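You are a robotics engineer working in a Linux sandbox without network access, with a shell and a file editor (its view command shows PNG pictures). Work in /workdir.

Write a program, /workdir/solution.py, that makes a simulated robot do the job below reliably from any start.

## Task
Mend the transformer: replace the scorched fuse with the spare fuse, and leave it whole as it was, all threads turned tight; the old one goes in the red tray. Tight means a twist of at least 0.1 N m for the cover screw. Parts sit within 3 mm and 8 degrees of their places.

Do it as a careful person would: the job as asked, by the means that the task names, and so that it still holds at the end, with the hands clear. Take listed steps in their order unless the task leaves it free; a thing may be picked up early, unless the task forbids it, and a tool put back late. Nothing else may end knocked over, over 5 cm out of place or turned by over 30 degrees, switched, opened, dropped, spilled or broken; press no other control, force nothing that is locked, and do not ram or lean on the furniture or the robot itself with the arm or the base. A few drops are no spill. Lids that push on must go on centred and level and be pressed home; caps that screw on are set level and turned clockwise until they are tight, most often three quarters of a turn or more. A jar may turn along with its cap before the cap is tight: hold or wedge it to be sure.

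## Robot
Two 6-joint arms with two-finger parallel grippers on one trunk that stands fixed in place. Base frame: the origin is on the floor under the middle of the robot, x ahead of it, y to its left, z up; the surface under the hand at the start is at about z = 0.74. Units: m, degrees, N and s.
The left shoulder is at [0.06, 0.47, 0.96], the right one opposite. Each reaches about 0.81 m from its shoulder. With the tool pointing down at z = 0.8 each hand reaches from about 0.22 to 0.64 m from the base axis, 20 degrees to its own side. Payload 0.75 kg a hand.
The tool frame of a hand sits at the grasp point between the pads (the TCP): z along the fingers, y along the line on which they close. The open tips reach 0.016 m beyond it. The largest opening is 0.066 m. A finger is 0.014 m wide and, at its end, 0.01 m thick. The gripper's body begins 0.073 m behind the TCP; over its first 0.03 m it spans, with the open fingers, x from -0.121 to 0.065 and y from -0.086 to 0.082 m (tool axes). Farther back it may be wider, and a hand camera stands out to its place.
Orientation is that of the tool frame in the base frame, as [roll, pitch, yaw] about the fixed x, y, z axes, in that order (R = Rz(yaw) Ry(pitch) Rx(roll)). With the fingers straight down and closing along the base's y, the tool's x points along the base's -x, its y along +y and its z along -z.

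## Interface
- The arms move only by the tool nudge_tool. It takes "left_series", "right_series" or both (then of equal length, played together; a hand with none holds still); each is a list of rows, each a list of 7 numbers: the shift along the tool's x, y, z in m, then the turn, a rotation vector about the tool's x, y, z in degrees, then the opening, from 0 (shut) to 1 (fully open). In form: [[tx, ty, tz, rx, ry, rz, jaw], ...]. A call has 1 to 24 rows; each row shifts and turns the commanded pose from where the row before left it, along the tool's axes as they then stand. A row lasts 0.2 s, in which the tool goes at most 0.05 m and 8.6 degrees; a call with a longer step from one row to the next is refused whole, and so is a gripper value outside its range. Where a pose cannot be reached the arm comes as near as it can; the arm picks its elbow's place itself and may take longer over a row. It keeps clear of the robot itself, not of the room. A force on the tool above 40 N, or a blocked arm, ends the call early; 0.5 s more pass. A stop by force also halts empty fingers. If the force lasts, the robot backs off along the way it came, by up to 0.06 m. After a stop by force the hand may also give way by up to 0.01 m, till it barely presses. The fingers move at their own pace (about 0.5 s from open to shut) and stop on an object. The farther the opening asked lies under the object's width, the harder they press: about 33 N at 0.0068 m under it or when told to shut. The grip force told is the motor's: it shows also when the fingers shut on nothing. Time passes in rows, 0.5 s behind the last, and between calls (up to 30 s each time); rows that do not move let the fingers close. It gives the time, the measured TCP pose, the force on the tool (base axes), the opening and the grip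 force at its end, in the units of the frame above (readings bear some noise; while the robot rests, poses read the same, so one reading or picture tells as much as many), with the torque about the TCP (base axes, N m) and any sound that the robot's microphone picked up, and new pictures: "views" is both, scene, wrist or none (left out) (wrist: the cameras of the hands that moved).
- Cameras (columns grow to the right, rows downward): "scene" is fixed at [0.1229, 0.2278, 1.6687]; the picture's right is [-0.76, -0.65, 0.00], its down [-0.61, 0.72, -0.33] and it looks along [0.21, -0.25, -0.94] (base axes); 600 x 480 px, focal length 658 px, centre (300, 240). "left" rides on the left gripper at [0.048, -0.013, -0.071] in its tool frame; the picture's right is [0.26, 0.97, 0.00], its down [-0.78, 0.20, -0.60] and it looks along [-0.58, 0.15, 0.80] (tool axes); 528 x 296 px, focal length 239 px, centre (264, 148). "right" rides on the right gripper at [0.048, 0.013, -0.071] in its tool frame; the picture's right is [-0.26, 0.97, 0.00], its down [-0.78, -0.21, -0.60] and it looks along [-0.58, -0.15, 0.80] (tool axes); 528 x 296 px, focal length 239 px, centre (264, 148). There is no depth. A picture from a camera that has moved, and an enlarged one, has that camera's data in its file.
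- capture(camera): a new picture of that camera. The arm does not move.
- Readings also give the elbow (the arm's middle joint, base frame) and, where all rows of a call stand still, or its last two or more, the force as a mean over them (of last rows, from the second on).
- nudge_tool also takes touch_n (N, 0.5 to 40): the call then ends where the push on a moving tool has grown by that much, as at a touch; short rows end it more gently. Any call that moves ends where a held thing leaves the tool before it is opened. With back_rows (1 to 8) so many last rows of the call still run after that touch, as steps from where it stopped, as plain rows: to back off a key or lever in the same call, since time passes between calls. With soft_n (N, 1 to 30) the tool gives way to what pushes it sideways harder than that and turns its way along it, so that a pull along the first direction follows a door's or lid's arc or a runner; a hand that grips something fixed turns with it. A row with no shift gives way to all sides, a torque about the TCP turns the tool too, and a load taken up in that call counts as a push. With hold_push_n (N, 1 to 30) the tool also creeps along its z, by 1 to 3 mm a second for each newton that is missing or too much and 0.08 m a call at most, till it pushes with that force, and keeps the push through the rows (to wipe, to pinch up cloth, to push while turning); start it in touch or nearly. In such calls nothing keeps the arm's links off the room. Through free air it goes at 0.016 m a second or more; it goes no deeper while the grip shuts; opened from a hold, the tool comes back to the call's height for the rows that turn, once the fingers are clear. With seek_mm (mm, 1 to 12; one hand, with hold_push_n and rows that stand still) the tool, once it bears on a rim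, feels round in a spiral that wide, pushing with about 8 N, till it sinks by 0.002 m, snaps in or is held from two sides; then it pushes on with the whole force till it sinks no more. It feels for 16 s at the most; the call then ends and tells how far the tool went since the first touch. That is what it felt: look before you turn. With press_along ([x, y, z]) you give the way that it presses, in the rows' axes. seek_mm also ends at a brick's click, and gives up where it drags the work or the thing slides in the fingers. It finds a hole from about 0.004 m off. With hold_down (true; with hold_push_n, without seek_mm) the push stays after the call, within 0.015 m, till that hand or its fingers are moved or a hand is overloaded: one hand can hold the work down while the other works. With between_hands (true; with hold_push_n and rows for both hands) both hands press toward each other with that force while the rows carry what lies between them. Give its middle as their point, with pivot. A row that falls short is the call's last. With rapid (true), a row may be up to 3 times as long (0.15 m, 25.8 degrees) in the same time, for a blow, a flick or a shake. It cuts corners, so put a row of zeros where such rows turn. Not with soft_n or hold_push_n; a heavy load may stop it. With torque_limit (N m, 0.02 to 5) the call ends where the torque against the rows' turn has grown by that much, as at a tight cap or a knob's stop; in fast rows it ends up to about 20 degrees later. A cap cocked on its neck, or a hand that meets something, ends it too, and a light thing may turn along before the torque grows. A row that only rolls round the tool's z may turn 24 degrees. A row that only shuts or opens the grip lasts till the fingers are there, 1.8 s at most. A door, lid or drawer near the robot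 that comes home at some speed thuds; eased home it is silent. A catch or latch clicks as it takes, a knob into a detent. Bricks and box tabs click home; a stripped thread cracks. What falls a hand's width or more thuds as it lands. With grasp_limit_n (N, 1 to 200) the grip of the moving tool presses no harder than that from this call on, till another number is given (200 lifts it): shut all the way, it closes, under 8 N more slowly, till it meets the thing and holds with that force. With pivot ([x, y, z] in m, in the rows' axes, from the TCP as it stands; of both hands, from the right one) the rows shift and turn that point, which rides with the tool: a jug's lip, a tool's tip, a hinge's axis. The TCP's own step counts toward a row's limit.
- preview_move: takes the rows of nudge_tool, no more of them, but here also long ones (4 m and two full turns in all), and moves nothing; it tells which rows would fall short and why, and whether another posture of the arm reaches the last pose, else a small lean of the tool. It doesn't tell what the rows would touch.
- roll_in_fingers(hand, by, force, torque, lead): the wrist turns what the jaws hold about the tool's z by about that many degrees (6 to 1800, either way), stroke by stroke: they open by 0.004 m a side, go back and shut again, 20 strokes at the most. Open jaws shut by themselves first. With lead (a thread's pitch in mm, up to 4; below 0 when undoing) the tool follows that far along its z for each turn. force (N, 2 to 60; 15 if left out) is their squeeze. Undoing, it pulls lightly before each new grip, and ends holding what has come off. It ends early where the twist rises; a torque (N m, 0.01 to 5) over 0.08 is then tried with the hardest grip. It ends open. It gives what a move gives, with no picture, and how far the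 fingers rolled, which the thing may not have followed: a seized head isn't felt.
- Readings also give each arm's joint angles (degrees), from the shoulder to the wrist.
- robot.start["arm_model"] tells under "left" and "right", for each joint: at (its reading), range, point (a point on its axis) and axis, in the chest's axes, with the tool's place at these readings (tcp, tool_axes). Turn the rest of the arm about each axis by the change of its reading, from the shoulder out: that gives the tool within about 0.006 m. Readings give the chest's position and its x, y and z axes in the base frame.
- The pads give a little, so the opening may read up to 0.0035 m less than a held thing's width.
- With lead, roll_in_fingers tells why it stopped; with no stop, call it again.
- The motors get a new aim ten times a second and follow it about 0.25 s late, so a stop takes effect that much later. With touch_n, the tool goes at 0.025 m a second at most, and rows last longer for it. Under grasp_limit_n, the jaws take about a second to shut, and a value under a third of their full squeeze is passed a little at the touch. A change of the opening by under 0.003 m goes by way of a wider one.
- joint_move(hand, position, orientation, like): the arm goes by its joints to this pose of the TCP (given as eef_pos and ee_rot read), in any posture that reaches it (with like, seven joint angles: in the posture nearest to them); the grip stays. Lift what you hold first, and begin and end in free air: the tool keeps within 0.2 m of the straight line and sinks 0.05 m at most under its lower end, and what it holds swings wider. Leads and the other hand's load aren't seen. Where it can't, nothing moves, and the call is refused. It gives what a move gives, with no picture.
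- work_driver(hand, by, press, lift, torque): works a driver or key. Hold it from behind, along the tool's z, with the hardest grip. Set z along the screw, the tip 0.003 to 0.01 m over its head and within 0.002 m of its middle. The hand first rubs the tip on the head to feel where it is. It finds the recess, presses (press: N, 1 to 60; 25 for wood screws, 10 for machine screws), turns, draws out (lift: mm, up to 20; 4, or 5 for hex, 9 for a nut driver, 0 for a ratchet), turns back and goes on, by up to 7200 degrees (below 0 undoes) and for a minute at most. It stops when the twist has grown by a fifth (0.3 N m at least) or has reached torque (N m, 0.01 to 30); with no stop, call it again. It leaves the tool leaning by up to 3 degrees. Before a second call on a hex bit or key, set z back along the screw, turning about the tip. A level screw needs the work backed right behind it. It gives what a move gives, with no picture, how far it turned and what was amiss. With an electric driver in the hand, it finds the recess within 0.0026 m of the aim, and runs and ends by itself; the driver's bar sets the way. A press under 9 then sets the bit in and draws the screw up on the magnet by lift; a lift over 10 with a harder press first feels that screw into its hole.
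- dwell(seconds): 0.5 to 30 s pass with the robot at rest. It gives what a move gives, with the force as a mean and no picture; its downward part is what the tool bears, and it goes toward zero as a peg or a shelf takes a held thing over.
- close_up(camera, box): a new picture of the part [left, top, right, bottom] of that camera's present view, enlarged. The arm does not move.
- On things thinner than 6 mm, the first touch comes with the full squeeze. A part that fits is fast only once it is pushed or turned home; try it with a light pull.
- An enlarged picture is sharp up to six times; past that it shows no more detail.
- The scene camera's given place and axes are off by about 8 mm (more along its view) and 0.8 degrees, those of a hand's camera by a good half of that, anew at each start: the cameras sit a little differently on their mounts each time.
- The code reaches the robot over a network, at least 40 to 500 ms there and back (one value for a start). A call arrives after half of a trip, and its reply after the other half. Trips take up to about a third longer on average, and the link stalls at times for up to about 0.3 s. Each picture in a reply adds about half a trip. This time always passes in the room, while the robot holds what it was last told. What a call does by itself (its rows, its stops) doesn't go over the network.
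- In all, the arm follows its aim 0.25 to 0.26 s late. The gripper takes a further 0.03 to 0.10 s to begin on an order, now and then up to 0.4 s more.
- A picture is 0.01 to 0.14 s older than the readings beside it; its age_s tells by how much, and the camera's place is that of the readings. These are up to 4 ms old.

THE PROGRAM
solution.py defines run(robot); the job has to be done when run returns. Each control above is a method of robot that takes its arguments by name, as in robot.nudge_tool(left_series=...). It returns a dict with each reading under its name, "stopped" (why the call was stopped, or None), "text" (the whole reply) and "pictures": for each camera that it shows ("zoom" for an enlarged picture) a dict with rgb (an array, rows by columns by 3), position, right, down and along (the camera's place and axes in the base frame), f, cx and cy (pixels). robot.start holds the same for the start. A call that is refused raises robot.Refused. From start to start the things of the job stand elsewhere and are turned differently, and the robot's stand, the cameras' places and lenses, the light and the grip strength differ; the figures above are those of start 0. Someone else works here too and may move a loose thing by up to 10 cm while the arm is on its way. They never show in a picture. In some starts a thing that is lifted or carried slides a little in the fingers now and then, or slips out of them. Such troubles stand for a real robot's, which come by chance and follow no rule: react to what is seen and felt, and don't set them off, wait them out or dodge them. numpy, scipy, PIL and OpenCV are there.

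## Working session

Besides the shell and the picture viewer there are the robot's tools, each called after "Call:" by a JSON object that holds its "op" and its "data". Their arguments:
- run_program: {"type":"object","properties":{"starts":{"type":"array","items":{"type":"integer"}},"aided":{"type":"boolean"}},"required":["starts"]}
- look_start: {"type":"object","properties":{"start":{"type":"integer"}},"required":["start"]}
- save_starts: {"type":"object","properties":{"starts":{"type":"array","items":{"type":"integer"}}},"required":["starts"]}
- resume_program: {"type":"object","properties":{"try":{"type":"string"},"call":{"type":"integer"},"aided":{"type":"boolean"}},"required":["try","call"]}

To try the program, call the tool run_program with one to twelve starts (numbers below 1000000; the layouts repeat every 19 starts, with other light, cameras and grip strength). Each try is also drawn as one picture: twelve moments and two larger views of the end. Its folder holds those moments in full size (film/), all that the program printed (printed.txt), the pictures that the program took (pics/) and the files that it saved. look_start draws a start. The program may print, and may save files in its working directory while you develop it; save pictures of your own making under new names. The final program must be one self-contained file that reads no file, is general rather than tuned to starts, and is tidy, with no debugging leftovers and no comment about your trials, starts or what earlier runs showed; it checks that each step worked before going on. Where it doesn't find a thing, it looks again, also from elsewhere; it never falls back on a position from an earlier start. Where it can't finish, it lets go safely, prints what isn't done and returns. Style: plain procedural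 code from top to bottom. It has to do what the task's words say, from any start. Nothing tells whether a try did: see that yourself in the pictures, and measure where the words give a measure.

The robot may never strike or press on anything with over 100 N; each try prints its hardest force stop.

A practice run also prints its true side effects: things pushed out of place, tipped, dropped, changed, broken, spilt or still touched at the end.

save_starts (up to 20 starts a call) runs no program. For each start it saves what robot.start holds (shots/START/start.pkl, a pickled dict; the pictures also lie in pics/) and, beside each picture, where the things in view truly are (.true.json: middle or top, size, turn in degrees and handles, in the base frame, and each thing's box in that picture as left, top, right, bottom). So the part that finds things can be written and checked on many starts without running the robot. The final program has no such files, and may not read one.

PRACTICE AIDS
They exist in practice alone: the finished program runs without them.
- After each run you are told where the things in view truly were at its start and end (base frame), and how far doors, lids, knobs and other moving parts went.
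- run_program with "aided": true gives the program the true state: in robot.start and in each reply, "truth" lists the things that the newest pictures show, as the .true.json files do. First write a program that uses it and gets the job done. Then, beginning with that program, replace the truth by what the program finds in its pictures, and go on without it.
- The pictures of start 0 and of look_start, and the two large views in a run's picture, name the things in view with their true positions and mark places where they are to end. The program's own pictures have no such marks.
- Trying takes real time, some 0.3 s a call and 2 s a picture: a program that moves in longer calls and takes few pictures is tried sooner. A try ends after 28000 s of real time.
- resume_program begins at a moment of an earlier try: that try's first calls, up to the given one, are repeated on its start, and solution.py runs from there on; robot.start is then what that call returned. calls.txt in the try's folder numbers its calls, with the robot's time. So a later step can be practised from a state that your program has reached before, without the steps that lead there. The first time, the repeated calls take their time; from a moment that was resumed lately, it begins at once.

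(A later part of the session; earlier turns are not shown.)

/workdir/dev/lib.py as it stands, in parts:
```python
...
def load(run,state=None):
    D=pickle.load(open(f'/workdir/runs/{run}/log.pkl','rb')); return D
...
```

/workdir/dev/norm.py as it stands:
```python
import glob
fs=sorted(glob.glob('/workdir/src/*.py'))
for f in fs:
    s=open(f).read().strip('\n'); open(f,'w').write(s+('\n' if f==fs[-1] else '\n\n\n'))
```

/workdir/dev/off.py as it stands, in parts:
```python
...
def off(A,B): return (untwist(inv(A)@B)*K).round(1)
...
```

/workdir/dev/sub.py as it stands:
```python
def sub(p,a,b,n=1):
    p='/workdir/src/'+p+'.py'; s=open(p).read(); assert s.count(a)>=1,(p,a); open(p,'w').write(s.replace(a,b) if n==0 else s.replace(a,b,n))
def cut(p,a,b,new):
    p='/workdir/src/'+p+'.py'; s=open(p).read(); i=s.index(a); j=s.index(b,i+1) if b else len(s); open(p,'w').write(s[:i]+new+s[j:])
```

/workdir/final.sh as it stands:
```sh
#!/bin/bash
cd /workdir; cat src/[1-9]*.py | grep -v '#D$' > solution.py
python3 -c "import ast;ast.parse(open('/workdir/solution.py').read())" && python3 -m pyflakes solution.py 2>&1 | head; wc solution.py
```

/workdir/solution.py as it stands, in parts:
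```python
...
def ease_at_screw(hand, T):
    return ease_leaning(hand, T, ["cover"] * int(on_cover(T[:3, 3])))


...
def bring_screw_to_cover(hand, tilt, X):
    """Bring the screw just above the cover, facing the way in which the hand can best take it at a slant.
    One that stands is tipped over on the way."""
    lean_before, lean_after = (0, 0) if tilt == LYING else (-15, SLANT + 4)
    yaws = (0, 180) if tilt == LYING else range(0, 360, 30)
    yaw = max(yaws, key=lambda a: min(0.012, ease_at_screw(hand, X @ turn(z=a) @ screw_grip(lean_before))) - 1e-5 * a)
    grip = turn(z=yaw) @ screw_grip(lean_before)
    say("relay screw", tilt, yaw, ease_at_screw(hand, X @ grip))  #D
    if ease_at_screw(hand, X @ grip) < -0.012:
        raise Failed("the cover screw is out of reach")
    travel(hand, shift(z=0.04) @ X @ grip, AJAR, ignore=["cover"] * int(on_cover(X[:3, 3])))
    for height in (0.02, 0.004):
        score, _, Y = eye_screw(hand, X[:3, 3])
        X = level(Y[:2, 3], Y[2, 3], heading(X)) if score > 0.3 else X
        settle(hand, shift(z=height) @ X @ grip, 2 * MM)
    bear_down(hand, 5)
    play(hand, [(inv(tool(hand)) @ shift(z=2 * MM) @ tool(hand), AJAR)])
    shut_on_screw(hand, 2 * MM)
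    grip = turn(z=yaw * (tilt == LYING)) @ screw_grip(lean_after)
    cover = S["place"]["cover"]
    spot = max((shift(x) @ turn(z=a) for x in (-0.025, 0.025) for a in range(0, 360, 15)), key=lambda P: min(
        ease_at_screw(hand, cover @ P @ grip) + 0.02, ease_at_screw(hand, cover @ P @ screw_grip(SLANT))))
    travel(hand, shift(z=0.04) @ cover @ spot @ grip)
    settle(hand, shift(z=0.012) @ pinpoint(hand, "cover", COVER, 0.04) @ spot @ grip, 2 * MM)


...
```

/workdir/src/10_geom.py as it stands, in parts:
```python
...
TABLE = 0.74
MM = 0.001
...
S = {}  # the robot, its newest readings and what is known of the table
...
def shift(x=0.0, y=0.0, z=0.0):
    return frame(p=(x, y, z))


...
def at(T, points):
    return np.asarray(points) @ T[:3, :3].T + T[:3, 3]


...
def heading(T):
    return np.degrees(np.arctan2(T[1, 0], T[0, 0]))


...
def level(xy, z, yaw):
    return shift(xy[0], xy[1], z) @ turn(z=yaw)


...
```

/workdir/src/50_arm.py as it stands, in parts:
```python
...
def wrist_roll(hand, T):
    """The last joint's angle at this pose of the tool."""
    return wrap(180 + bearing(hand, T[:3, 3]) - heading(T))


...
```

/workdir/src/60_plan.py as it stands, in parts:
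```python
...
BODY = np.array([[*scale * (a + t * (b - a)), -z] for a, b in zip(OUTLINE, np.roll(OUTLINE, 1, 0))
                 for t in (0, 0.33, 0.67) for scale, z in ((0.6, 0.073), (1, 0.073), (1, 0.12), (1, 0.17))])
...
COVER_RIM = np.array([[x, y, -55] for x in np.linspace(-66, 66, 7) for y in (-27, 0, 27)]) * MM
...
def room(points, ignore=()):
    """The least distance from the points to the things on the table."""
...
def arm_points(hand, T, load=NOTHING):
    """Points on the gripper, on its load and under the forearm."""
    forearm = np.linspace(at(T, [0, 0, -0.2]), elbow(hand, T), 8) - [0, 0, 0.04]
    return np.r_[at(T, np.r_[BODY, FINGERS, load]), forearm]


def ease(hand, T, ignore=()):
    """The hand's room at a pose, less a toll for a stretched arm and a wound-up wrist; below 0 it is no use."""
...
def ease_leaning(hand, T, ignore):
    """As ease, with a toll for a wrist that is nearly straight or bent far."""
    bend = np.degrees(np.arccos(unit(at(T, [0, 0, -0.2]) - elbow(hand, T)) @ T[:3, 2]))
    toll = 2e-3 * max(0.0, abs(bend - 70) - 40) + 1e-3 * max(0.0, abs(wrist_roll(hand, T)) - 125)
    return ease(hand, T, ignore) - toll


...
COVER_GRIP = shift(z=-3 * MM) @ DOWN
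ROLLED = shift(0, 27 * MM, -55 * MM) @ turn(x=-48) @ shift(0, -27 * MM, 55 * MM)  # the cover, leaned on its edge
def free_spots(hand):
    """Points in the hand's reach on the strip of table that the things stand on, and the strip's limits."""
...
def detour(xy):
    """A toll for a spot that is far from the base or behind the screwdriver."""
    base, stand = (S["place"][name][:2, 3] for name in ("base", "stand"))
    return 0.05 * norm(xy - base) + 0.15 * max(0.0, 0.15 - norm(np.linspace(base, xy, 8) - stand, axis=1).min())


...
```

```bash
cd /workdir; cat > dev/r3.py <<'E'
import sys,pickle,numpy as np,time,glob
exec(open('/workdir/dev/off.py').read())
np.set_printoptions(precision=3,suppress=True)
now=pickle.load(open(sorted(glob.glob('/workdir/shots/*/start.pkl'))[0],'rb'))
def rp(hand, grip, ys):
    spots, near, far = free_spots(hand)
    def rating(X,ys=ys):
        body = at(X @ ROLLED @ grip, BODY)
        swept = np.r_[at(X, COVER_RIM), at(X @ shift(y=0.06), COVER_RIM), body[body[:, 2] < TABLE + 0.05]]
        inside = min(swept[:, 0].min() - near + 0.04, far + 0.04 - swept[:, 0].max(), 0.55 - abs(swept[:, 1]).max())
        space = min(inside, room(swept, ["cover"]), ease(hand, X @ grip, ["cover"]))
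        toll = detour(X[:2, 3]) + 1e-3 * max(0.0, abs(wrist_roll(hand, X @ grip)) - 70)
        away = min(room(arm_points(hand, X @ shift(y=y) @ ROLLED @ grip), ["cover"]) for y in ys) if ys else 1
        return min(space, away, ease_leaning(hand, X @ ROLLED @ grip, ["cover"])) - toll
    X = max((level(xy, TABLE + 55 * MM, yaw) for xy in spots[::3] for yaw in range(0, 360, 20)), key=rating)
    st=min(room(arm_points(hand, X @ shift(y=y) @ ROLLED @ grip), set(S['place'])-{'stand'}) for y in (0,.03,.064))
    return f"{rating(X):.3f} {X[:2,3]} {heading(X):.0f} stand {st:.3f}"
L={}
for f in sorted(glob.glob('/workdir/runs/0[67]*_start*/state_close_transformer.pkl')):
    L[int(f.split('start')[1].split('/')[0])%19]=f
def job(k):
    S.clear(); S.update(pickle.load(open(L[k],'rb'))['S']); S['now']=now
    h=S['hand']; g=COVER_GRIP
    return f"{k} {h} {rp(h,g,())} | {rp(h,g,(0.03,0.064))}"
from multiprocessing import Pool
with Pool(4) as p:
    for l in p.map(job,sorted(L)): print(l)
E
nproc; OMP_NUM_THREADS=1 timeout 560 python3 dev/r3.py
```

```text
2
0 left 0.020 [0.34  0.385] 180 stand 0.240 | 0.020 [0.35  0.385] 180 stand 0.238
1 right 0.030 [ 0.32  -0.155] 160 stand 0.039 | 0.030 [ 0.32  -0.155] 160 stand 0.039
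2 right 0.030 [ 0.28 -0.35] 180 stand 0.144 | 0.030 [ 0.28 -0.35] 180 stand 0.144
3 right 0.009 [ 0.312 -0.29 ] 180 stand 0.024 | 0.009 [ 0.312 -0.29 ] 180 stand 0.024
4 right 0.011 [ 0.295 -0.245] 180 stand 0.029 | 0.011 [ 0.295 -0.245] 180 stand 0.029
5 right 0.004 [ 0.378 -0.065] 180 stand -0.007 | -0.003 [ 0.368 -0.11 ] 160 stand 0.005
6 right -0.003 [ 0.33  -0.455] -100 stand 0.015 | -0.003 [ 0.33  -0.455] -100 stand 0.015
7 right 0.009 [ 0.54 -0.26] 180 stand 0.034 | 0.009 [ 0.54 -0.26] 180 stand 0.034
8 right -0.002 [ 0.306 -0.215] -80 stand 0.022 | -0.002 [ 0.306 -0.215] -80 stand 0.022
9 right 0.020 [ 0.42 -0.35] 180 stand 0.070 | 0.020 [ 0.42 -0.35] 180 stand 0.070
10 right -0.010 [ 0.391 -0.29 ] 180 stand 0.017 | -0.010 [ 0.391 -0.29 ] 180 stand 0.017
11 right 0.000 [ 0.334 -0.365] 180 stand 0.120 | 0.000 [ 0.334 -0.365] 180 stand 0.120
12 right -0.002 [ 0.3  -0.38] 180 stand 0.105 | -0.002 [ 0.3  -0.38] 180 stand 0.105
13 right 0.030 [ 0.38  -0.185] -160 stand 0.003 | 0.022 [ 0.36 -0.14] -160 stand 0.043
14 right 0.013 [ 0.3 -0.2] 160 stand 0.023 | 0.013 [ 0.3 -0.2] 160 stand 0.023
15 right -0.008 [ 0.26 -0.26] 180 stand 0.002 | -0.008 [ 0.26 -0.26] 180 stand 0.002
16 left 0.016 [0.33 0.43] 160 stand 0.346 | 0.016 [0.33 0.43] 160 stand 0.346
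17 right -0.001 [ 0.3   -0.155] -140 stand 0.021 | -0.001 [ 0.3   -0.155] -140 stand 0.021
18 right -0.011 [ 0.26 -0.17] -160 stand -0.026 | -0.018 [ 0.26  -0.125] 180 stand -0.010
```

```bash
cd /workdir; python3 - <<'E'
import sys; sys.path.insert(0,'dev')
from sub import *
sub('60_plan','''        space = min(inside, room(swept, ["cover"]), ease(hand, X @ grip, ["cover"]))
''','''        leaving = np.vstack([arm_points(hand, X @ shift(y=y) @ ROLLED @ grip) for y in (0.03, 0.064)])
        space = min(inside, room(np.r_[swept, leaving], ["cover"]), ease(hand, X @ grip, ["cover"]))
''')
sub('77_stray','''    if ease_at_screw(hand, X @ grip) < -0.012:''','''    if ease_at_screw(hand, X @ grip) < -0.02:''')
E
python3 dev/norm.py; ./final.sh; python3 dev/lint.py; wc solution.py; cp solution.py tmp/solution_078.py; rm -rf tmp/src_078; cp -r src tmp/src_078
```

```text
python3.13: No module named pyflakes
  2236  13541 100700 solution.py
unused top ['run']
{'robot': 10, 'screw in doubt': 4, 'drawn': 4, 'sounds': 4, 'load': 38, 'now': 9, 'model': 12, 'ground': 3, 'misses': 5, 'zero': 12, 'facing': 2, 'cross': 3, 'seat height': 4, 'home': 4, 'place': 90, 'where': 31, 'slack': 6, 'rise': 25, 'snapped': 4, 'strewn': 4, 'at work': 6, 'hand': 4, 'lens': 2, 'jaw': 9, 'mount': 6, 'origin': 6, 'skew': 4, 'offset': 2, 'tipped': 4, 'trunk': 3}
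max line 120 triple blank 0
  2236  13541 100700 solution.py
```

Call:
{"op": "run_program", "data": {"starts": [240,241,242,243,244,245,246,247,248,249,250,251]}}

```text
start 240: the program ran to its end; ended at 973 s after 524 calls; force stops 0; side effects: none; picture: runs/078_start240/film.png
truly, at the start (base frame, m): transformer base middle [0.242, -0.225, 0.768], turned -82.0 degrees; blue transformer cover middle [0.24, -0.211, 0.772], turned -82.0 degrees; spare fuse middle [0.319, 0.141, 0.764], turned -111.0 degrees; cover screw middle [0.24, -0.211, 0.796], turned -82.0 degrees; red tray top [0.351, -0.036, 0.744], turned -117.0 degrees; red tray middle [0.351, -0.036, 0.752], turned -117.0 degrees; orange screwdriver middle [0.404, -0.3, 0.85], turned -73.0 degrees; wooden fuse rest middle [0.313, 0.124, 0.751], turned -111.0 degrees; wooden tool stand middle [0.402, -0.295, 0.773], turned -67.0 degrees; transformer leaflet middle [0.609, -0.085, 0.873], turned -93.0 degrees
truly, at the end (base frame, m): transformer base middle [0.245, -0.208, 0.768], turned -85.0 degrees; blue transformer cover middle [0.244, -0.194, 0.772], turned -85.0 degrees; spare fuse middle [0.247, -0.23, 0.772], turned 95.0 degrees; cover screw middle [0.244, -0.194, 0.796], turned 94.0 degrees; scorched fuse middle [0.348, -0.037, 0.749], turned -128.0 degrees; red tray top [0.351, -0.036, 0.744], turned -117.0 degrees; orange screwdriver middle [0.404, -0.3, 0.85], turned -73.0 degrees; wooden tool stand middle [0.402, -0.295, 0.773], turned -67.0 degrees; wooden fuse rest middle [0.312, 0.125, 0.751], turned -110.0 degrees

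start 241: the program ran to its end; ended at 682 s after 459 calls; force stops 0; side effects: none; picture: runs/078_start241/film.png
truly, at the start (base frame, m): transformer base middle [0.284, -0.315, 0.768], turned -72.0 degrees; blue transformer cover middle [0.279, -0.302, 0.772], turned -72.0 degrees; spare fuse middle [0.224, -0.074, 0.764], turned -97.0 degrees; cover screw middle [0.279, -0.302, 0.796], turned -72.0 degrees; red tray top [0.44, -0.02, 0.744], turned -90.0 degrees; wooden fuse rest middle [0.223, -0.092, 0.751], turned -97.0 degrees; red tray middle [0.44, -0.02, 0.752], turned -90.0 degrees; orange screwdriver middle [0.445, -0.488, 0.85], turned -122.0 degrees; wooden tool stand middle [0.448, -0.483, 0.773], turned -116.0 degrees; transformer leaflet middle [0.649, -0.125, 0.873], turned -77.0 degrees
truly, at the end (base frame, m): transformer base middle [0.29, -0.32, 0.768], turned -64.0 degrees; blue transformer cover middle [0.284, -0.306, 0.772], turned -64.0 degrees; spare fuse middle [0.301, -0.341, 0.772], turned -64.0 degrees; cover screw middle [0.284, -0.307, 0.796], turned -16.0 degrees; scorched fuse middle [0.439, -0.012, 0.749], turned -128.0 degrees; red tray top [0.44, -0.02, 0.744], turned -90.0 degrees; orange screwdriver middle [0.445, -0.488, 0.85], turned -122.0 degrees; wooden tool stand middle [0.448, -0.483, 0.773], turned -116.0 degrees; brown mailer right inner wall middle [0.345, 0.581, 0.741], turned to 0.0 degrees (shut 90.0, open 0.0); cream cord switch middle [0.47, 0.5, 0.748], turned -20.0 degrees; wooden fuse rest middle [0.256, -0.091, 0.751], turned -99.0 degrees; brown mailer right wall top middle [0.345, 0.62, 0.741], turned to 0.0 degrees (shut 90.0, open 0.0); brown mailer right front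 ear middle [0.248, 0.672, 0.741], turned to -0.0 degrees (shut 90.0, open 0.0); brown mailer right outer wall middle [0.345, 0.66, 0.741], turned to -0.0 degrees (shut 90.0, open 0.0)
truly, parts that move: brown mailer right inner wall turns from 90 (shut) to 0 (open) degrees: 0 at the start, 0 to 0 on the way, 0 at the end; brown mailer right wall top turns from 90 (shut) to 0 (open) degrees: 0 at the start, 0 to 0 on the way, 0 at the end; brown mailer right front ear turns from 90 (shut) to 0 (open) degrees: -0 at the start, -0 to -0 on the way, -0 at the end; brown mailer right outer wall turns from 90 (shut) to 0 (open) degrees: -0 at the start, -0 to -0 on the way, -0 at the end

start 242: the program ran to its end; ended at 678 s after 405 calls; force stops 0; side effects: none; picture: runs/078_start242/film.png
truly, at the start (base frame, m): transformer base middle [0.408, -0.093, 0.768], turned -114.0 degrees; blue transformer cover middle [0.414, -0.08, 0.772], turned -114.0 degrees; spare fuse middle [0.403, 0.129, 0.764], turned -84.0 degrees; cover screw middle [0.414, -0.08, 0.796], turned -114.0 degrees; red tray middle [0.274, 0.178, 0.752], turned -1.0 degrees; wooden tool stand middle [0.433, -0.296, 0.773], turned -116.0 degrees; wooden fuse rest middle [0.406, 0.112, 0.751], turned -84.0 degrees; transformer leaflet middle [0.674, -0.036, 0.873], turned -109.0 degrees
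truly, at the end (base frame, m): transformer base middle [0.406, -0.098, 0.768], turned -115.0 degrees; blue transformer cover middle [0.412, -0.086, 0.772], turned -115.0 degrees; spare fuse middle [0.396, -0.119, 0.772], turned -115.0 degrees; cover screw middle [0.412, -0.086, 0.796], turned -30.0 degrees; scorched fuse middle [0.305, 0.169, 0.749], turned -146.0 degrees; orange screwdriver middle [0.43, -0.301, 0.85], turned -122.0 degrees; wooden tool stand middle [0.433, -0.296, 0.773], turned -116.0 degrees; red tray middle [0.274, 0.178, 0.752], turned -1.0 degrees; wooden fuse rest middle [0.406, 0.112, 0.751], turned -84.0 degrees; cream cord switch middle [0.47, 0.6, 0.748], turned -20.0 degrees

start 243: the program ran to its end; ended at 851 s after 496 calls; force stops 1, the hardest at 40 N; side effects: none; picture: runs/078_start243/film.png
truly, at the start (base frame, m): transformer base middle [0.338, -0.156, 0.768], turned -155.0 degrees; blue transformer cover middle [0.351, -0.15, 0.772], turned -155.0 degrees; cover screw middle [0.351, -0.15, 0.796], turned -155.0 degrees; red tray top [0.37, -0.002, 0.744], turned 7.0 degrees; orange screwdriver middle [0.39, -0.296, 0.85], turned -127.0 degrees; wooden tool stand middle [0.393, -0.292, 0.773], turned -121.0 degrees; transformer leaflet middle [0.585, -0.172, 0.873], turned -83.0 degrees; red tray middle [0.37, -0.002, 0.752], turned 7.0 degrees
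truly, at the end (base frame, m): transformer base middle [0.337, -0.144, 0.768], turned -162.0 degrees; blue transformer cover middle [0.35, -0.14, 0.772], turned -162.0 degrees; spare fuse middle [0.316, -0.151, 0.772], turned -162.0 degrees; cover screw middle [0.35, -0.139, 0.796], turned -93.0 degrees; scorched fuse middle [0.377, 0.003, 0.749], turned -121.0 degrees; red tray top [0.37, -0.002, 0.744], turned 7.0 degrees; orange screwdriver middle [0.39, -0.296, 0.85], turned -127.0 degrees; wooden tool stand middle [0.393, -0.292, 0.773], turned -121.0 degrees; wooden fuse rest middle [0.23, 0.071, 0.751], turned -98.0 degrees; transformer leaflet middle [0.585, -0.172, 0.873], turned -83.0 degrees
truly, parts that move: brown mailer right inner wall turns from 90 (shut) to 0 (open) degrees: 0 at the start, 0 to 0 on the way, 0 at the end

start 244: the program ran to its end; ended at 692 s after 437 calls; force stops 0; side effects: none; picture: runs/078_start244/film.png
truly, at the start (base frame, m): transformer base middle [0.228, -0.049, 0.768], turned -83.0 degrees; blue transformer cover middle [0.226, -0.035, 0.772], turned -83.0 degrees; spare fuse middle [0.382, 0.231, 0.764], turned -110.0 degrees; red tray top [0.371, 0.047, 0.744], turned -148.0 degrees; orange screwdriver middle [0.299, -0.253, 0.85], turned -77.0 degrees; wooden tool stand middle [0.298, -0.248, 0.773], turned -71.0 degrees; red tray middle [0.371, 0.047, 0.752], turned -148.0 degrees; wooden fuse rest middle [0.376, 0.213, 0.751], turned -110.0 degrees; transformer leaflet middle [0.602, 0.091, 0.873], turned -96.0 degrees
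truly, at the end (base frame, m): transformer base middle [0.23, -0.05, 0.768], turned -82.0 degrees; blue transformer cover middle [0.229, -0.036, 0.772], turned -82.0 degrees; spare fuse middle [0.233, -0.072, 0.772], turned -82.0 degrees; cover screw middle [0.229, -0.036, 0.796], turned 1.0 degrees; scorched fuse middle [0.373, 0.052, 0.749], turned -122.0 degrees; red tray top [0.371, 0.047, 0.744], turned -148.0 degrees; orange screwdriver middle [0.299, -0.253, 0.85], turned -77.0 degrees; wooden tool stand middle [0.298, -0.248, 0.773], turned -71.0 degrees; wooden fuse rest middle [0.374, 0.214, 0.751], turned -108.0 degrees

start 245: the program ran to its end; ended at 802 s after 429 calls; force stops 0; side effects: none; picture: runs/078_start245/film.png
truly, at the start (base frame, m): transformer base middle [0.27, -0.075, 0.768], turned -117.0 degrees; blue transformer cover middle [0.276, -0.062, 0.772], turned -117.0 degrees; spare fuse middle [0.239, 0.098, 0.764], turned -83.0 degrees; cover screw middle [0.276, -0.062, 0.796], turned -117.0 degrees; red tray top [0.338, 0.14, 0.744], turned -108.0 degrees; orange screwdriver middle [0.281, -0.327, 0.85], turned -64.0 degrees; wooden tool stand middle [0.279, -0.323, 0.773], turned -58.0 degrees; red tray middle [0.338, 0.14, 0.752], turned -108.0 degrees; wooden fuse rest middle [0.242, 0.081, 0.751], turned -83.0 degrees; transformer leaflet middle [0.619, -0.046, 0.873], turned -75.0 degrees
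truly, at the end (base frame, m): transformer base middle [0.26, -0.087, 0.768], turned -118.0 degrees; blue transformer cover middle [0.267, -0.075, 0.772], turned -118.0 degrees; spare fuse middle [0.248, -0.107, 0.772], turned -118.0 degrees; cover screw middle [0.266, -0.074, 0.796], turned -38.0 degrees; scorched fuse middle [0.347, 0.145, 0.749], turned -149.0 degrees; red tray top [0.338, 0.14, 0.744], turned -108.0 degrees; orange screwdriver middle [0.281, -0.327, 0.85], turned -64.0 degrees; wooden tool stand middle [0.279, -0.323, 0.773], turned -58.0 degrees; red tray middle [0.338, 0.14, 0.752], turned -108.0 degrees; wooden fuse rest middle [0.242, 0.081, 0.751], turned -83.0 degrees
truly, parts that move: brown mailer right inner wall turns from 90 (shut) to 0 (open) degrees: 0 at the start, 0 to 0 on the way, 0 at the end

start 246: the program ran to its end; ended at 641 s after 427 calls; force stops 0; side effects: none; picture: runs/078_start246/film.png
truly, at the start (base frame, m): transformer base middle [0.35, -0.175, 0.768], turned -81.0 degrees; blue transformer cover middle [0.348, -0.161, 0.772], turned -81.0 degrees; spare fuse middle [0.202, 0.078, 0.764], turned -53.0 degrees; cover screw middle [0.348, -0.161, 0.796], turned -81.0 degrees; red tray top [0.345, 0.021, 0.744], turned 81.0 degrees; orange screwdriver middle [0.339, -0.375, 0.85], turned -74.0 degrees; red tray middle [0.345, 0.021, 0.752], turned 81.0 degrees; wooden fuse rest middle [0.214, 0.064, 0.751], turned -53.0 degrees; wooden tool stand middle [0.337, -0.37, 0.773], turned -68.0 degrees; transformer leaflet middle [0.597, -0.15, 0.873], turned -98.0 degrees
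truly, at the end (base frame, m): transformer base middle [0.35, -0.187, 0.768], turned -82.0 degrees; blue transformer cover middle [0.348, -0.173, 0.772], turned -82.0 degrees; spare fuse middle [0.354, -0.21, 0.772], turned -82.0 degrees; cover screw middle [0.348, -0.173, 0.796], turned -5.0 degrees; scorched fuse middle [0.344, 0.029, 0.749], turned -124.0 degrees; red tray top [0.345, 0.021, 0.744], turned 81.0 degrees; orange screwdriver middle [0.339, -0.375, 0.85], turned -74.0 degrees; wooden tool stand middle [0.337, -0.37, 0.773], turned -68.0 degrees; cream cord switch middle [0.42, 0.55, 0.748], turned -20.0 degrees; brown mailer right inner wall middle [0.295, 0.631, 0.741], turned to 0.0 degrees (shut 90.0, open 0.0); wooden fuse rest middle [0.247, 0.056, 0.751], turned -55.0 degrees
truly, parts that move: brown mailer right inner wall turns from 90 (shut) to 0 (open) degrees: 0 at the start, 0 to 0 on the way, 0 at the end; brown mailer right wall top turns from 90 (shut) to 0 (open) degrees: 0 at the start, 0 to 0 on the way, 0 at the end

start 247: the program ran to its end; ended at 813 s after 478 calls; force stops 0; side effects: none; picture: runs/078_start247/film.png
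truly, at the start (base frame, m): transformer base middle [0.259, -0.012, 0.768], turned -103.0 degrees; blue transformer cover middle [0.262, 0.002, 0.772], turned -103.0 degrees; spare fuse middle [0.212, 0.216, 0.764], turned -86.0 degrees; cover screw middle [0.262, 0.002, 0.796], turned -103.0 degrees; red tray top [0.369, -0.012, 0.744], turned 95.0 degrees; orange screwdriver middle [0.416, -0.214, 0.85], turned -70.0 degrees; wooden tool stand middle [0.414, -0.21, 0.773], turned -65.0 degrees; red tray middle [0.369, -0.012, 0.752], turned 95.0 degrees; wooden fuse rest middle [0.214, 0.198, 0.751], turned -86.0 degrees; transformer leaflet middle [0.616, 0.048, 0.873], turned -91.0 degrees
truly, at the end (base frame, m): transformer base middle [0.255, -0.008, 0.768], turned -104.0 degrees; blue transformer cover middle [0.259, 0.006, 0.772], turned -104.0 degrees; cover screw middle [0.259, 0.006, 0.796], turned -38.0 degrees; scorched fuse middle [0.374, -0.019, 0.749], turned -31.0 degrees; red tray top [0.369, -0.012, 0.744], turned 95.0 degrees; orange screwdriver middle [0.416, -0.214, 0.85], turned -70.0 degrees; wooden fuse rest middle [0.244, 0.198, 0.751], turned -85.0 degrees; wooden tool stand middle [0.414, -0.21, 0.773], turned -65.0 degrees

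start 248: the program ran to its end; ended at 703 s after 437 calls; force stops 0; side effects: none; picture: runs/078_start248/film.png
truly, at the start (base frame, m): transformer base middle [0.313, -0.034, 0.768], turned -12.0 degrees; blue transformer cover middle [0.299, -0.031, 0.772], turned -12.0 degrees; spare fuse middle [0.318, 0.114, 0.764], turned -97.0 degrees; cover screw middle [0.299, -0.031, 0.796], turned -12.0 degrees; red tray top [0.44, 0.13, 0.744], turned -90.0 degrees; red tray middle [0.44, 0.13, 0.752], turned -90.0 degrees; orange screwdriver middle [0.471, -0.287, 0.85], turned -90.0 degrees; wooden fuse rest middle [0.317, 0.096, 0.751], turned -97.0 degrees; wooden tool stand middle [0.471, -0.282, 0.773], turned -84.0 degrees; transformer leaflet middle [0.701, -0.036, 0.873], turned -82.0 degrees
truly, at the end (base frame, m): transformer base middle [0.317, -0.027, 0.768], turned -15.0 degrees; blue transformer cover middle [0.304, -0.023, 0.772], turned -15.0 degrees; spare fuse middle [0.34, -0.033, 0.772], turned 165.0 degrees; cover screw middle [0.304, -0.023, 0.796], turned 53.0 degrees; scorched fuse middle [0.434, 0.135, 0.749], turned 63.0 degrees; red tray top [0.44, 0.13, 0.744], turned -90.0 degrees; orange screwdriver middle [0.471, -0.287, 0.85], turned -90.0 degrees; wooden tool stand middle [0.471, -0.282, 0.773], turned -84.0 degrees; wooden fuse rest middle [0.318, 0.098, 0.751], turned -97.0 degrees; red tray middle [0.44, 0.13, 0.752], turned -90.0 degrees
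fit_spare: the fingers missed the spare fuse

start 249: the program ran to its end; ended at 815 s after 525 calls; force stops 0; side effects: none; picture: runs/078_start249/film.png
truly, at the start (base frame, m): transformer base middle [0.3, -0.183, 0.768], turned -86.0 degrees; blue transformer cover middle [0.299, -0.169, 0.772], turned -86.0 degrees; spare fuse middle [0.225, 0.092, 0.764], turned -90.0 degrees; cover screw middle [0.299, -0.169, 0.796], turned -86.0 degrees; red tray top [0.357, -0.023, 0.744], turned -18.0 degrees; orange screwdriver middle [0.432, -0.26, 0.85], turned -77.0 degrees; red tray middle [0.357, -0.023, 0.752], turned -18.0 degrees; wooden fuse rest middle [0.225, 0.074, 0.751], turned -90.0 degrees; wooden tool stand middle [0.431, -0.255, 0.773], turned -71.0 degrees; transformer leaflet middle [0.662, -0.046, 0.873], turned -88.0 degrees
truly, at the end (base frame, m): transformer base middle [0.309, -0.188, 0.768], turned -87.0 degrees; blue transformer cover middle [0.308, -0.174, 0.772], turned -87.0 degrees; spare fuse middle [0.31, -0.211, 0.772], turned -87.0 degrees; cover screw middle [0.308, -0.174, 0.796], turned 90.0 degrees; scorched fuse middle [0.358, -0.021, 0.749], turned -127.0 degrees; red tray top [0.357, -0.023, 0.744], turned -18.0 degrees; orange screwdriver middle [0.432, -0.26, 0.85], turned -77.0 degrees; wooden tool stand middle [0.431, -0.255, 0.773], turned -71.0 degrees; wooden fuse rest middle [0.246, 0.071, 0.751], turned -89.0 degrees

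start 250: the program ran to its end; ended at 1193 s after 585 calls; force stops 0; side effects: none; picture: runs/078_start250/film.png
truly, at the start (base frame, m): transformer base middle [0.349, -0.131, 0.768], turned -126.0 degrees; blue transformer cover middle [0.357, -0.12, 0.772], turned -126.0 degrees; spare fuse middle [0.291, 0.144, 0.764], turned -82.0 degrees; cover screw middle [0.357, -0.12, 0.796], turned -126.0 degrees; red tray top [0.392, 0.099, 0.744], turned -173.0 degrees; orange screwdriver middle [0.461, -0.312, 0.85], turned -128.0 degrees; red tray middle [0.392, 0.099, 0.752], turned -173.0 degrees; wooden fuse rest middle [0.294, 0.127, 0.751], turned -82.0 degrees; wooden tool stand middle [0.465, -0.307, 0.773], turned -122.0 degrees; transformer leaflet middle [0.66, -0.127, 0.873], turned -97.0 degrees
truly, at the end (base frame, m): transformer base middle [0.348, -0.134, 0.768], turned -126.0 degrees; blue transformer cover middle [0.302, -0.296, 0.767], turned -111.0 degrees; spare fuse middle [0.289, -0.049, 0.745], turned -67.0 degrees; cover screw middle [0.302, -0.296, 0.791], turned -14.0 degrees; scorched fuse middle [0.4, 0.111, 0.749], turned -120.0 degrees; red tray top [0.392, 0.099, 0.744], turned -173.0 degrees; orange screwdriver middle [0.461, -0.312, 0.85], turned -128.0 degrees; wooden tool stand middle [0.465, -0.307, 0.773], turned -122.0 degrees; wooden fuse rest middle [0.295, 0.127, 0.751], turned -83.0 degrees; red tray middle [0.392, 0.099, 0.752], turned -173.0 degrees; cream cord switch middle [0.47, 0.6, 0.748], turned -20.0 degrees
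bin_old_fuse: cannot get a good look at the tray
fit_spare: cannot get a good look at the spare
fit_spare: cannot get a good look at the spare
fit_spare: cannot get a good look at the spare
fit_spare: cannot get a good look at the spare
fit_spare: cannot get a good look at the spare
fit_spare: cannot get a good look at the spare
Not done: fit the spare fuse; put the cover back; tighten the cover screw; leave the transformer facing as it did

start 251: the program ran to its end; ended at 697 s after 401 calls; force stops 0; side effects: none; picture: runs/078_start251/film.png
truly, at the start (base frame, m): transformer base middle [0.333, -0.075, 0.768], turned -119.0 degrees; blue transformer cover middle [0.34, -0.063, 0.772], turned -119.0 degrees; spare fuse middle [0.277, 0.166, 0.764], turned -92.0 degrees; cover screw middle [0.34, -0.063, 0.796], turned -119.0 degrees; red tray top [0.44, 0.13, 0.744], turned -90.0 degrees; red tray middle [0.44, 0.13, 0.752], turned -90.0 degrees; wooden fuse rest middle [0.277, 0.148, 0.751], turned -92.0 degrees; orange screwdriver middle [0.452, -0.318, 0.85], turned -123.0 degrees; wooden tool stand middle [0.455, -0.314, 0.773], turned -117.0 degrees; transformer leaflet middle [0.71, -0.021, 0.873], turned -105.0 degrees
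truly, at the end (base frame, m): transformer base middle [0.325, -0.072, 0.768], turned -126.0 degrees; blue transformer cover middle [0.334, -0.062, 0.772], turned -126.0 degrees; spare fuse middle [0.311, -0.091, 0.772], turned -126.0 degrees; cover screw middle [0.334, -0.061, 0.796], turned -40.0 degrees; scorched fuse middle [0.438, 0.143, 0.749], turned -124.0 degrees; red tray top [0.44, 0.13, 0.744], turned -90.0 degrees; orange screwdriver middle [0.452, -0.318, 0.85], turned -123.0 degrees; wooden tool stand middle [0.455, -0.314, 0.773], turned -117.0 degrees; wooden fuse rest middle [0.277, 0.148, 0.751], turned -92.0 degrees; red tray middle [0.44, 0.13, 0.752], turned -90.0 degrees
```

View /workdir/runs/078_start250/film.png

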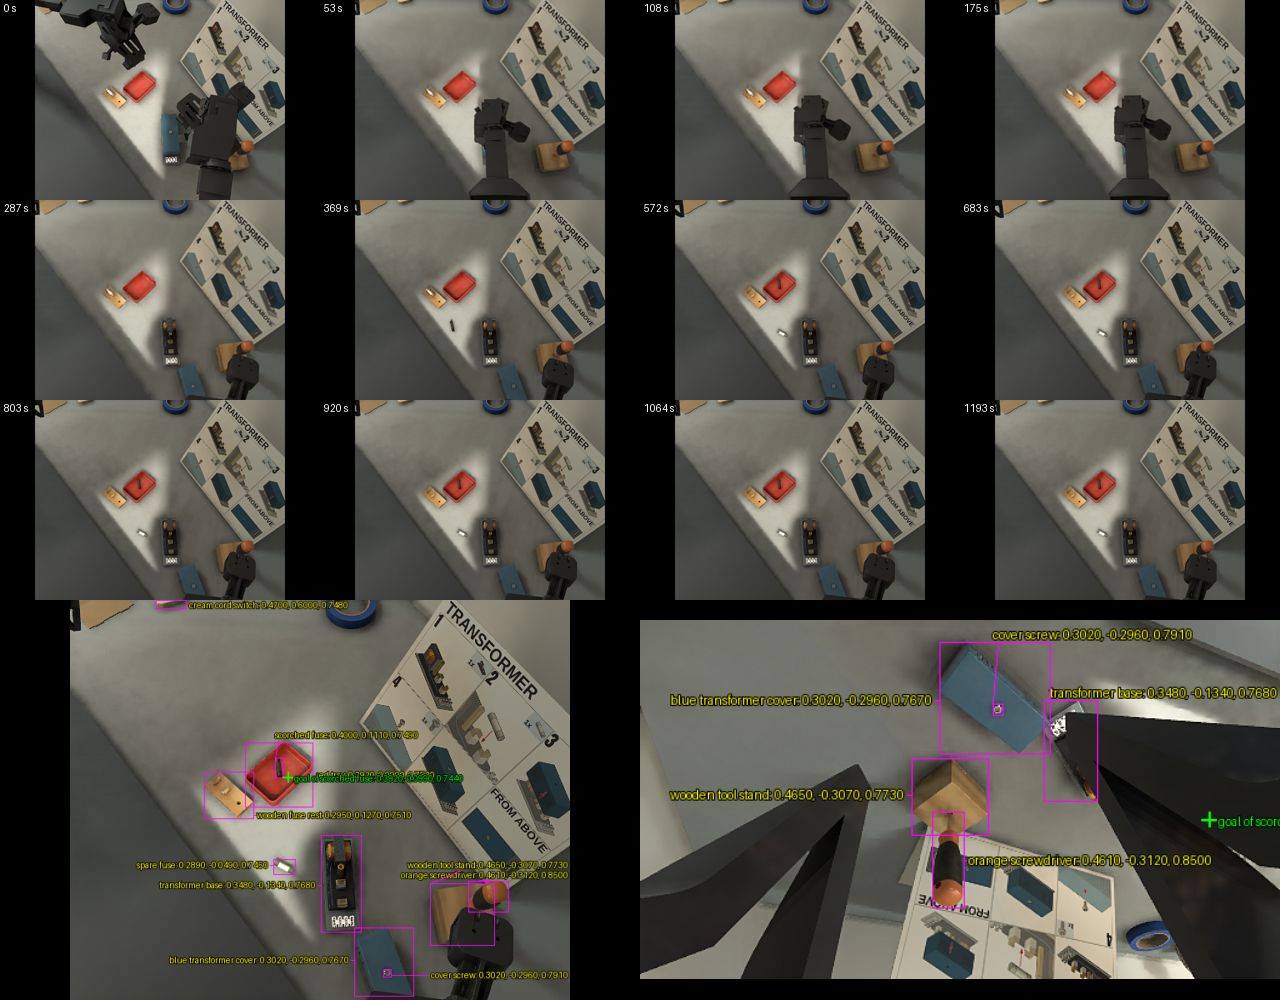

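```bash
cd /workdir; cat src/65_look.py; cat src/40_detect.py; ls runs/078_start250/pics | tail -80 | tr '\n' ' '
```

```text
# ---------------------------------------------------------------- keeping track of the things

def scene_view():
    picture = S["robot"].capture(camera="scene")["pictures"]["scene"]
    axes = Rotation.from_matrix(np.c_[picture["right"], picture["down"], picture["along"]]).as_matrix()
    return make_view(picture, frame(axes, picture["position"]))


def remember(name, X):
    """Note a thing's place; the base goes with a seated cover, and the spare with its rest.
    If the base turns out to face the other way, so does the cover that came off it."""
    if name == "base" and abs(wrap(heading(X) - heading(S["place"]["base"]))) > 90:
        S["place"]["cover"] = S["place"]["cover"] @ turn(z=180)
    S["place"][name] = X
    if name == "cover" and S["where"]["cover"] == "base":
        S["place"]["base"] = X
    if name == "rest" and S["where"]["spare"] == "rest":
        S["place"]["spare"] = X
    return X


def recognise(name, views, trust=0.0):
    """Note where the views show the thing; False if they do not. trust: how much less of a match
    will do at the place where it was last seen."""
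    seen = [sighting for view in views for sighting in sightings(view, name)]
    if trust:
        seen = [(score + trust * (norm(X[:2, 3] - S["place"][name][:2, 3]) < 0.03), X) for score, X in seen]
    if name in FUSES:
        seen = [(score, X) for score, X in seen if room(X[None, :3, 3], [*FUSES, "rest"]) > 0]
    score, X = max(seen, key=lambda s: s[0], default=(0.0, None))
    say("recognise", name, sorted((round(s[0], 2) for s in seen), reverse=True)[:6], X if X is None else X[:3, 3])  #D
    if score < 0.5:
        return False
    note(model=THINGS[name]["model"], X=X)  #D
    middle = np.mean([Y[:3, 3] for s, Y in seen if s > 0.7 * score and norm(Y[:2, 3] - X[:2, 3]) < 0.06], 0)
    yaw, period = heading(X), THINGS[name]["period"]
    if name in S["place"]:
        yaw += period * round((heading(S["place"][name]) - yaw) / period)
    remember(name, level(middle[:2], middle[2], yaw))
    return True


OVERVIEWS = ((0.3, 1.08, 22, (0.32, 0.12)), (0.36, 1.02, 30, (0.42, 0.2)))


def overview(x, z, pitch, ys):
    """Views of the whole table from the fixed camera and from every free hand."""
    clear_hands()
    views = [scene_view()]
    for hand in [hand for hand in HANDS if hand not in S["load"]]:
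        shots = []
        for y in ys:
            pose = shift(x, y if hand == "left" else -y, z) @ turn(y=pitch) @ turn(z=180) @ DOWN
            travel(hand, within_reach(hand, pose), OPEN)
            shots.append((S["robot"].capture(camera=hand)["pictures"][hand], tool(hand)))
        if hand not in S["mount"]:
            pictures = [S["robot"].start["pictures"][hand]] + [picture for picture, _ in shots]
            mount, share = max((calibrate(some, hand, width(hand)) for some in (pictures, pictures[1:2], pictures[2:])),
                               key=lambda f: round(f[1], 1))
            say("mount", hand, share, off(nominal_mount(hand), mount))  #D
            if share < 0.7:
                raise Failed(f"the {hand} camera does not show the fingertips clearly")
            S["mount"][hand] = mount
        views += [make_view(picture, T @ S["mount"][hand], T, width(hand)) for picture, T in shots]
        stand_by(hand)
    return views


def survey(names):
    """Look the table over until all these things are found."""
    for sweep in OVERVIEWS:
        views = overview(*sweep)
        names = [name for name in names if not recognise(name, views)]
        if not names:
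            return
    raise Failed("cannot find the " + " or the ".join(names))


def approach(hand, name, grip):
    """Bring the open hand over the thing, following it if it has been moved."""
    for height, back, trust in ((0.1, 0.04, 0.0), (0.14, 0.07, 0.15), (0.08, 0.01, 0.25), (0.12, 0.09, 0.3)):
        before = S["place"][name]
        pose = past_trunk(shift(z=height) @ before @ grip @ shift(x=back), before[:3, 3])
        travel(hand, within_reach(hand, pose), OPEN)
        if not recognise(name, [hand_view(hand)], trust):
            survey([name])
        elif norm(S["place"][name][:2, 3] - before[:2, 3]) < 0.05:
            return
    raise Failed(f"cannot get a good look at the {name}")


def pinpoint(hand, name, model, radius, view=None, square_up=False, heave=4 * MM):
    """Fix the pose of a thing from close by. With square_up it also serves as a level for the wrist."""
    X, share = locate(view or hand_view(hand), model, S["place"][name], radius, 3.0 if square_up else 0.5, heave)
    if share < (0.47 if radius > 0.006 else 0.3):
        raise Failed(f"the {name} is not where it was")
    return remember(name, straighten(hand, X) if square_up else level(X[:2, 3], X[2, 3], heading(X)))


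def look_at_tray(hand):
    """Find the tray from close by, following it if it has been moved; returns the view."""
    for trust in (0.15, 0.25, 0.3, 0.3):
        before = S["place"]["tray"][:3, 3]
        travel(hand, viewpoint(hand, before), ignore=FUSES)
        view = hand_view(hand)
        if not recognise("tray", [view], trust):
            survey(["tray"])
        elif norm(S["place"]["tray"][:2, 3] - before[:2]) < 0.05:
            return view
    raise Failed("cannot get a good look at the tray")


def tray_filled(view):
    """Whether a patch of the tray's floor as large as a good part of a fuse is not red."""
    floor = np.array([[x, y, -19] for x in range(-48, 49, 2) for y in range(-33, 34, 2)]) * MM
    uv = project(view, at(S["place"]["tray"], floor))
    colour = sample(view["colour"], uv[in_sight(view, uv)])
    redness = colour[:, 0] / colour[:, 1].clip(0.02)
    say("tray filled", 4 * (redness < 0.62 * np.median(redness)).sum(), tr("scorched", "tray"))  #D
    return 4 * (redness < 0.62 * np.median(redness)).sum() > 50


def head_edges(view, X, model):
    points, normals = silhouette(view, inv(view["camera"]) @ X, model[0], 3.0)
    seen = in_sight(view, project(view, at(X, points)))
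    return points[seen], normals[seen], np.tile([1, 0], (seen.sum(), 1))


def find_head(hand, cover, rise, loose):
    """An enlarged view of the screw's head, its pose there, and how far it lies from the cover's middle
    if taken to stand this high. A loose screw, out of its thread, may lean."""
    view = close_view(hand, at(cover, [0, 0, rise]), 0.036)
    grid = np.arange(-9, 10, 3) * MM
    spread = [3 * MM, 3 * MM, 4 * MM, *[12 if loose else 0.1] * 2, 0.1]
    fits = [fit([view], HEAD, cover @ shift(x, y, rise), spread, (5, 3, 2, 2), head_edges)
            for x in grid for y in grid if np.hypot(x, y) < 10 * MM]
    X, share = max(fits, key=lambda f: f[1])
    note(model=HEAD, X=X, guess=cover @ shift(z=rise), loose=loose, share=share)  #D
    if share < 0.4:
        raise ScrewUnseen("the cover screw is not to be seen")
    head = ground(view, project(view, at(X, [0, 0, 3 * MM])), cover[2, 3] + rise + 3 * MM)
    return view, X, at(inv(cover), head)[:2]


def cross_angle(view, X):
    """The angle of the cross in the screw's head against the cover, from 0 to 90 degrees."""
    angles = np.radians(np.arange(0, 360, 3))
    star = np.array([[[r * np.cos(a), r * np.sin(a), 4 * MM] for a in angles] for r in np.arange(1.2, 2.9, 0.4) * MM])
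    best = (-9.0, 0)
    for x in np.linspace(-0.6, 0.6, 5) * MM:
        for y in np.linspace(-0.6, 0.6, 5) * MM:
            light = np.log(sample(view["traits"], project(view, at(X, star + [x, y, 0])))[..., 1] + 0.05).mean(0)
            depth = np.minimum(np.roll(light, 11), np.roll(light, -11)) - light
            arms = sum(np.roll(depth, k) for k in (-2, -1, 0, 1, 2)).reshape(4, 30).mean(0)
            best = max(best, (arms.max(), 3 * arms.argmax()))
    return best[1]


def inspect_screw(hand, rise):
    """Look at the screw from along the cover. Returns how high its head stands if it is upright,
    and how far it leans out if it stands as high as expected."""
    grip = best_grip(hand, "cover", COVER_GRIP, ["base"])
    travel(hand, within_reach(hand, S["place"]["cover"] @ shift(z=0.045) @ grip @ shift(x=0.045), 0.588), OPEN)
    cover = pinpoint(hand, "cover", COVER, 0.012, square_up=True)
    view, _, offset = find_head(hand, cover, rise + 0.8 * MM, rise > 4 * MM)
    ray = np.r_[offset, rise + 3.8 * MM] - at(inv(cover), view["camera"][:3, 3])
    height = rise - ray[2] * (offset @ ray[:2]) / (ray[:2] @ ray[:2])
    say("inspect", height * 1e3, offset * 1e3, tr("screw", "cover"))  #D
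    return height, offset


def screw_astray(hand, rise):
    """Whether the loose screw has tipped over or left its hole."""
    try:
        return norm(inspect_screw(hand, rise)[1]) > 3 * MM
    except ScrewUnseen:
        return True


# ---------------------------------------------------------------- finding things by colour and shape

# z: height of the model's origin; area: what shows in its colour from above (m^2); period: of its symmetry (degrees)
THINGS = {"cover": dict(model=COVER, colour="blue", z=TABLE + 60 * MM, area=0.0071, period=180),
          "tray": dict(model=TRAY, colour="red", z=TABLE + 24 * MM, area=0.0088, period=180),
          "rest": dict(model=REST, colour="wood", z=TABLE + 24 * MM, area=0.0032, period=360),
          "stand": dict(model=STAND, colour="wood", z=TABLE + 66 * MM, area=0.0064, period=90),
          "base": dict(model=BASE, colour="dark", z=TABLE + 60 * MM, area=0.005, period=360),
          "spare": dict(model=FUSE, colour="light fleck", z=TABLE + 5.3 * MM, area=0.00025, period=180),
          "scorched": dict(model=BROWN_FUSE, colour="brown fleck", z=TABLE + 5.3 * MM, area=0.0004, period=180)}


def around(image, steps):
    """The median of each pixel's surroundings, to so many steps a unit."""
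    return cv2.medianBlur((steps * image).clip(0, 255).astype(np.uint8), 51) / steps


def colour_mask(view, name):
    c = view["colour"]
    total = c.sum(2) + 0.15
    r, g, b = (c[..., i] / total for i in range(3))
    if name == "dark":
        return (total < 1.9) & (b - r < 0.04)
    if name == "light fleck":
        return (total > 1.25 * around(total, 25)) & (abs(r - b) < 0.06)
    if name == "brown fleck":
        return (total < 1.2 * around(total, 25)) & (r - b + 0.32 > around(r - b + 0.32, 400) + 0.03)
    if name == "blue":
        return b - r > 0.075
    if name == "red":
        return (r - g > 0.14) & (g - b < 0.09)
    return (r - b > 0.085) & (r - g < 0.16) & (g - b > 0.035)


def on_table(point):
    return 0.1 < point[0] < 0.75 and abs(point[1]) < 0.7


def shape_mask(view, X, parts):
    mask = np.zeros_like(view["hidden"])
    for part in parts:
        fill_hull(mask, project(view, at(X, part["points"])))
    return mask


def colour_match(view, X, model, mask, fill):
    """How well the colour fills the thing's outline and stops there, from 0 to 1."""
    shape = shape_mask(view, X, model[:1])
    free = (view["hidden"] == 0) & (shape_mask(view, X, model[1:]) == 0)
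    inside = (shape > 0) & free
    ring = (cv2.dilate(shape, np.ones((13, 13), np.uint8)) > cv2.dilate(shape, np.ones((7, 7), np.uint8))) & free
    if inside.sum() < 30 or ring.sum() < 30:
        return 0.0
    return min(1.0, mask[inside].mean() / fill) * max(0.0, 1 - 2 * mask[ring].mean())


def likeness(view, name, guess, mask):
    """Fit the thing from the guess; returns how well it then matches the view, and its pose."""
    model = THINGS[name]["model"]
    X, share = fit([view], model, guess, [0.02, 0.02, 0.008, 2, 2, 15], (6, 4, 3, 2))
    if name == "rest":  # the white fuse tells one end from the other
        X = max((X, X @ shift(x=2 * model[0]["points"][:, 0].mean()) @ turn(z=180)),
                key=lambda Y: sample(view["colour"], project(view, at(Y, FUSE[0]["points"] / 2)))[:, 2].mean())
        X, share = fit([view], model, X, [0.005, 0.005, 0.005, 2, 2, 5], (3, 2))
    seen = len(contours(view, X, model)[0]) / max(1, len(contours(view, X, model, everywhere=True)[0]))
    if name in FUSES:  # unlike a stripe, it has ends
        beyond = project(view, at(X, [[x * MM, 0, 0] for x in (-32, -29, -26, 26, 29, 32)]))
        beyond = beyond[in_sight(view, beyond)]
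        share *= 1 - sample(mask.astype(np.float32), beyond).mean() if len(beyond) else 0.0
    if name == "spare":  # round and shiny, it is light on one side only
        return np.sqrt(share * seen) * colour_match(view, X, model, mask, 0.6), X
    if name == "base":  # of many colours, it is known by its edges alone
        return share * np.sqrt(seen), X
    return share * np.sqrt(seen) * colour_match(view, X, model, mask, 1.0), X


def sightings(view, name):
    """Every place where the view may show the thing, as (score, pose)."""
    thing = THINGS[name]
    model, mask = thing["model"], colour_mask(view, thing["colour"])
    middle, length = model[0]["points"].mean(0), np.ptp(model[0]["points"][:, 0])
    count, _, stats, centres = cv2.connectedComponentsWithStats(
        cv2.morphologyEx(mask.astype(np.uint8), cv2.MORPH_OPEN, np.ones((3, 3), np.uint8)))
    found = []
    for i in range(1, count):
        spot = ground(view, centres[i], thing["z"] + middle[2])
        C = at(inv(view["camera"]), spot)
        size = stats[i, cv2.CC_STAT_AREA] * (C[2] / view["f"]) ** 2 / thing["area"]
        if on_table(spot) and 0.2 < size < 3.5:
            X, _ = search(view, model, shift(*spot - middle), 0.03, range(0, thing["period"], 12))
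            found.append(max((likeness(view, name, X @ shift(x=slide * length), mask) for slide in (0, -0.15, 0.15)),
                             key=lambda sighting: sighting[0]))
    return found


537_right.json 537_right.png 539_scene.json 539_scene.png 541_left.json 541_left.png 543_left.json 543_left.png 546_right.json 546_right.png 548_right.json 548_right.png 551_right.json 551_right.png 553_scene.json 553_scene.png 555_left.json 555_left.png 557_left.json 557_left.png 560_right.json 560_right.png 562_right.json 562_right.png 565_right.json 565_right.png 567_scene.json 567_scene.png 569_left.json 569_left.png 571_left.json 571_left.png 574_right.json 574_right.png 576_right.json 576_right.png 579_right.json 579_right.png 581_right.json 581_right.png 582_right.json 582_right.png 584_right.json 584_right.png 586_right.json 586_right.png 588_scene.json 588_scene.png 590_left.json 590_left.png 592_left.json 592_left.png 595_right.json 595_right.png 597_right.json 597_right.png 600_right.json 600_right.png 602_scene.json 602_scene.png 604_left.json 604_left.png 606_left.json 606_left.png 609_right.json 609_right.png 611_right.json 611_right.png 614_right.json 614_right.png 618_scene.json 618_scene.png 620_left.json 620_left.png 622_left.json 622_left.png 625_right.json 625_right.png 627_right.json 627_right.png 
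```

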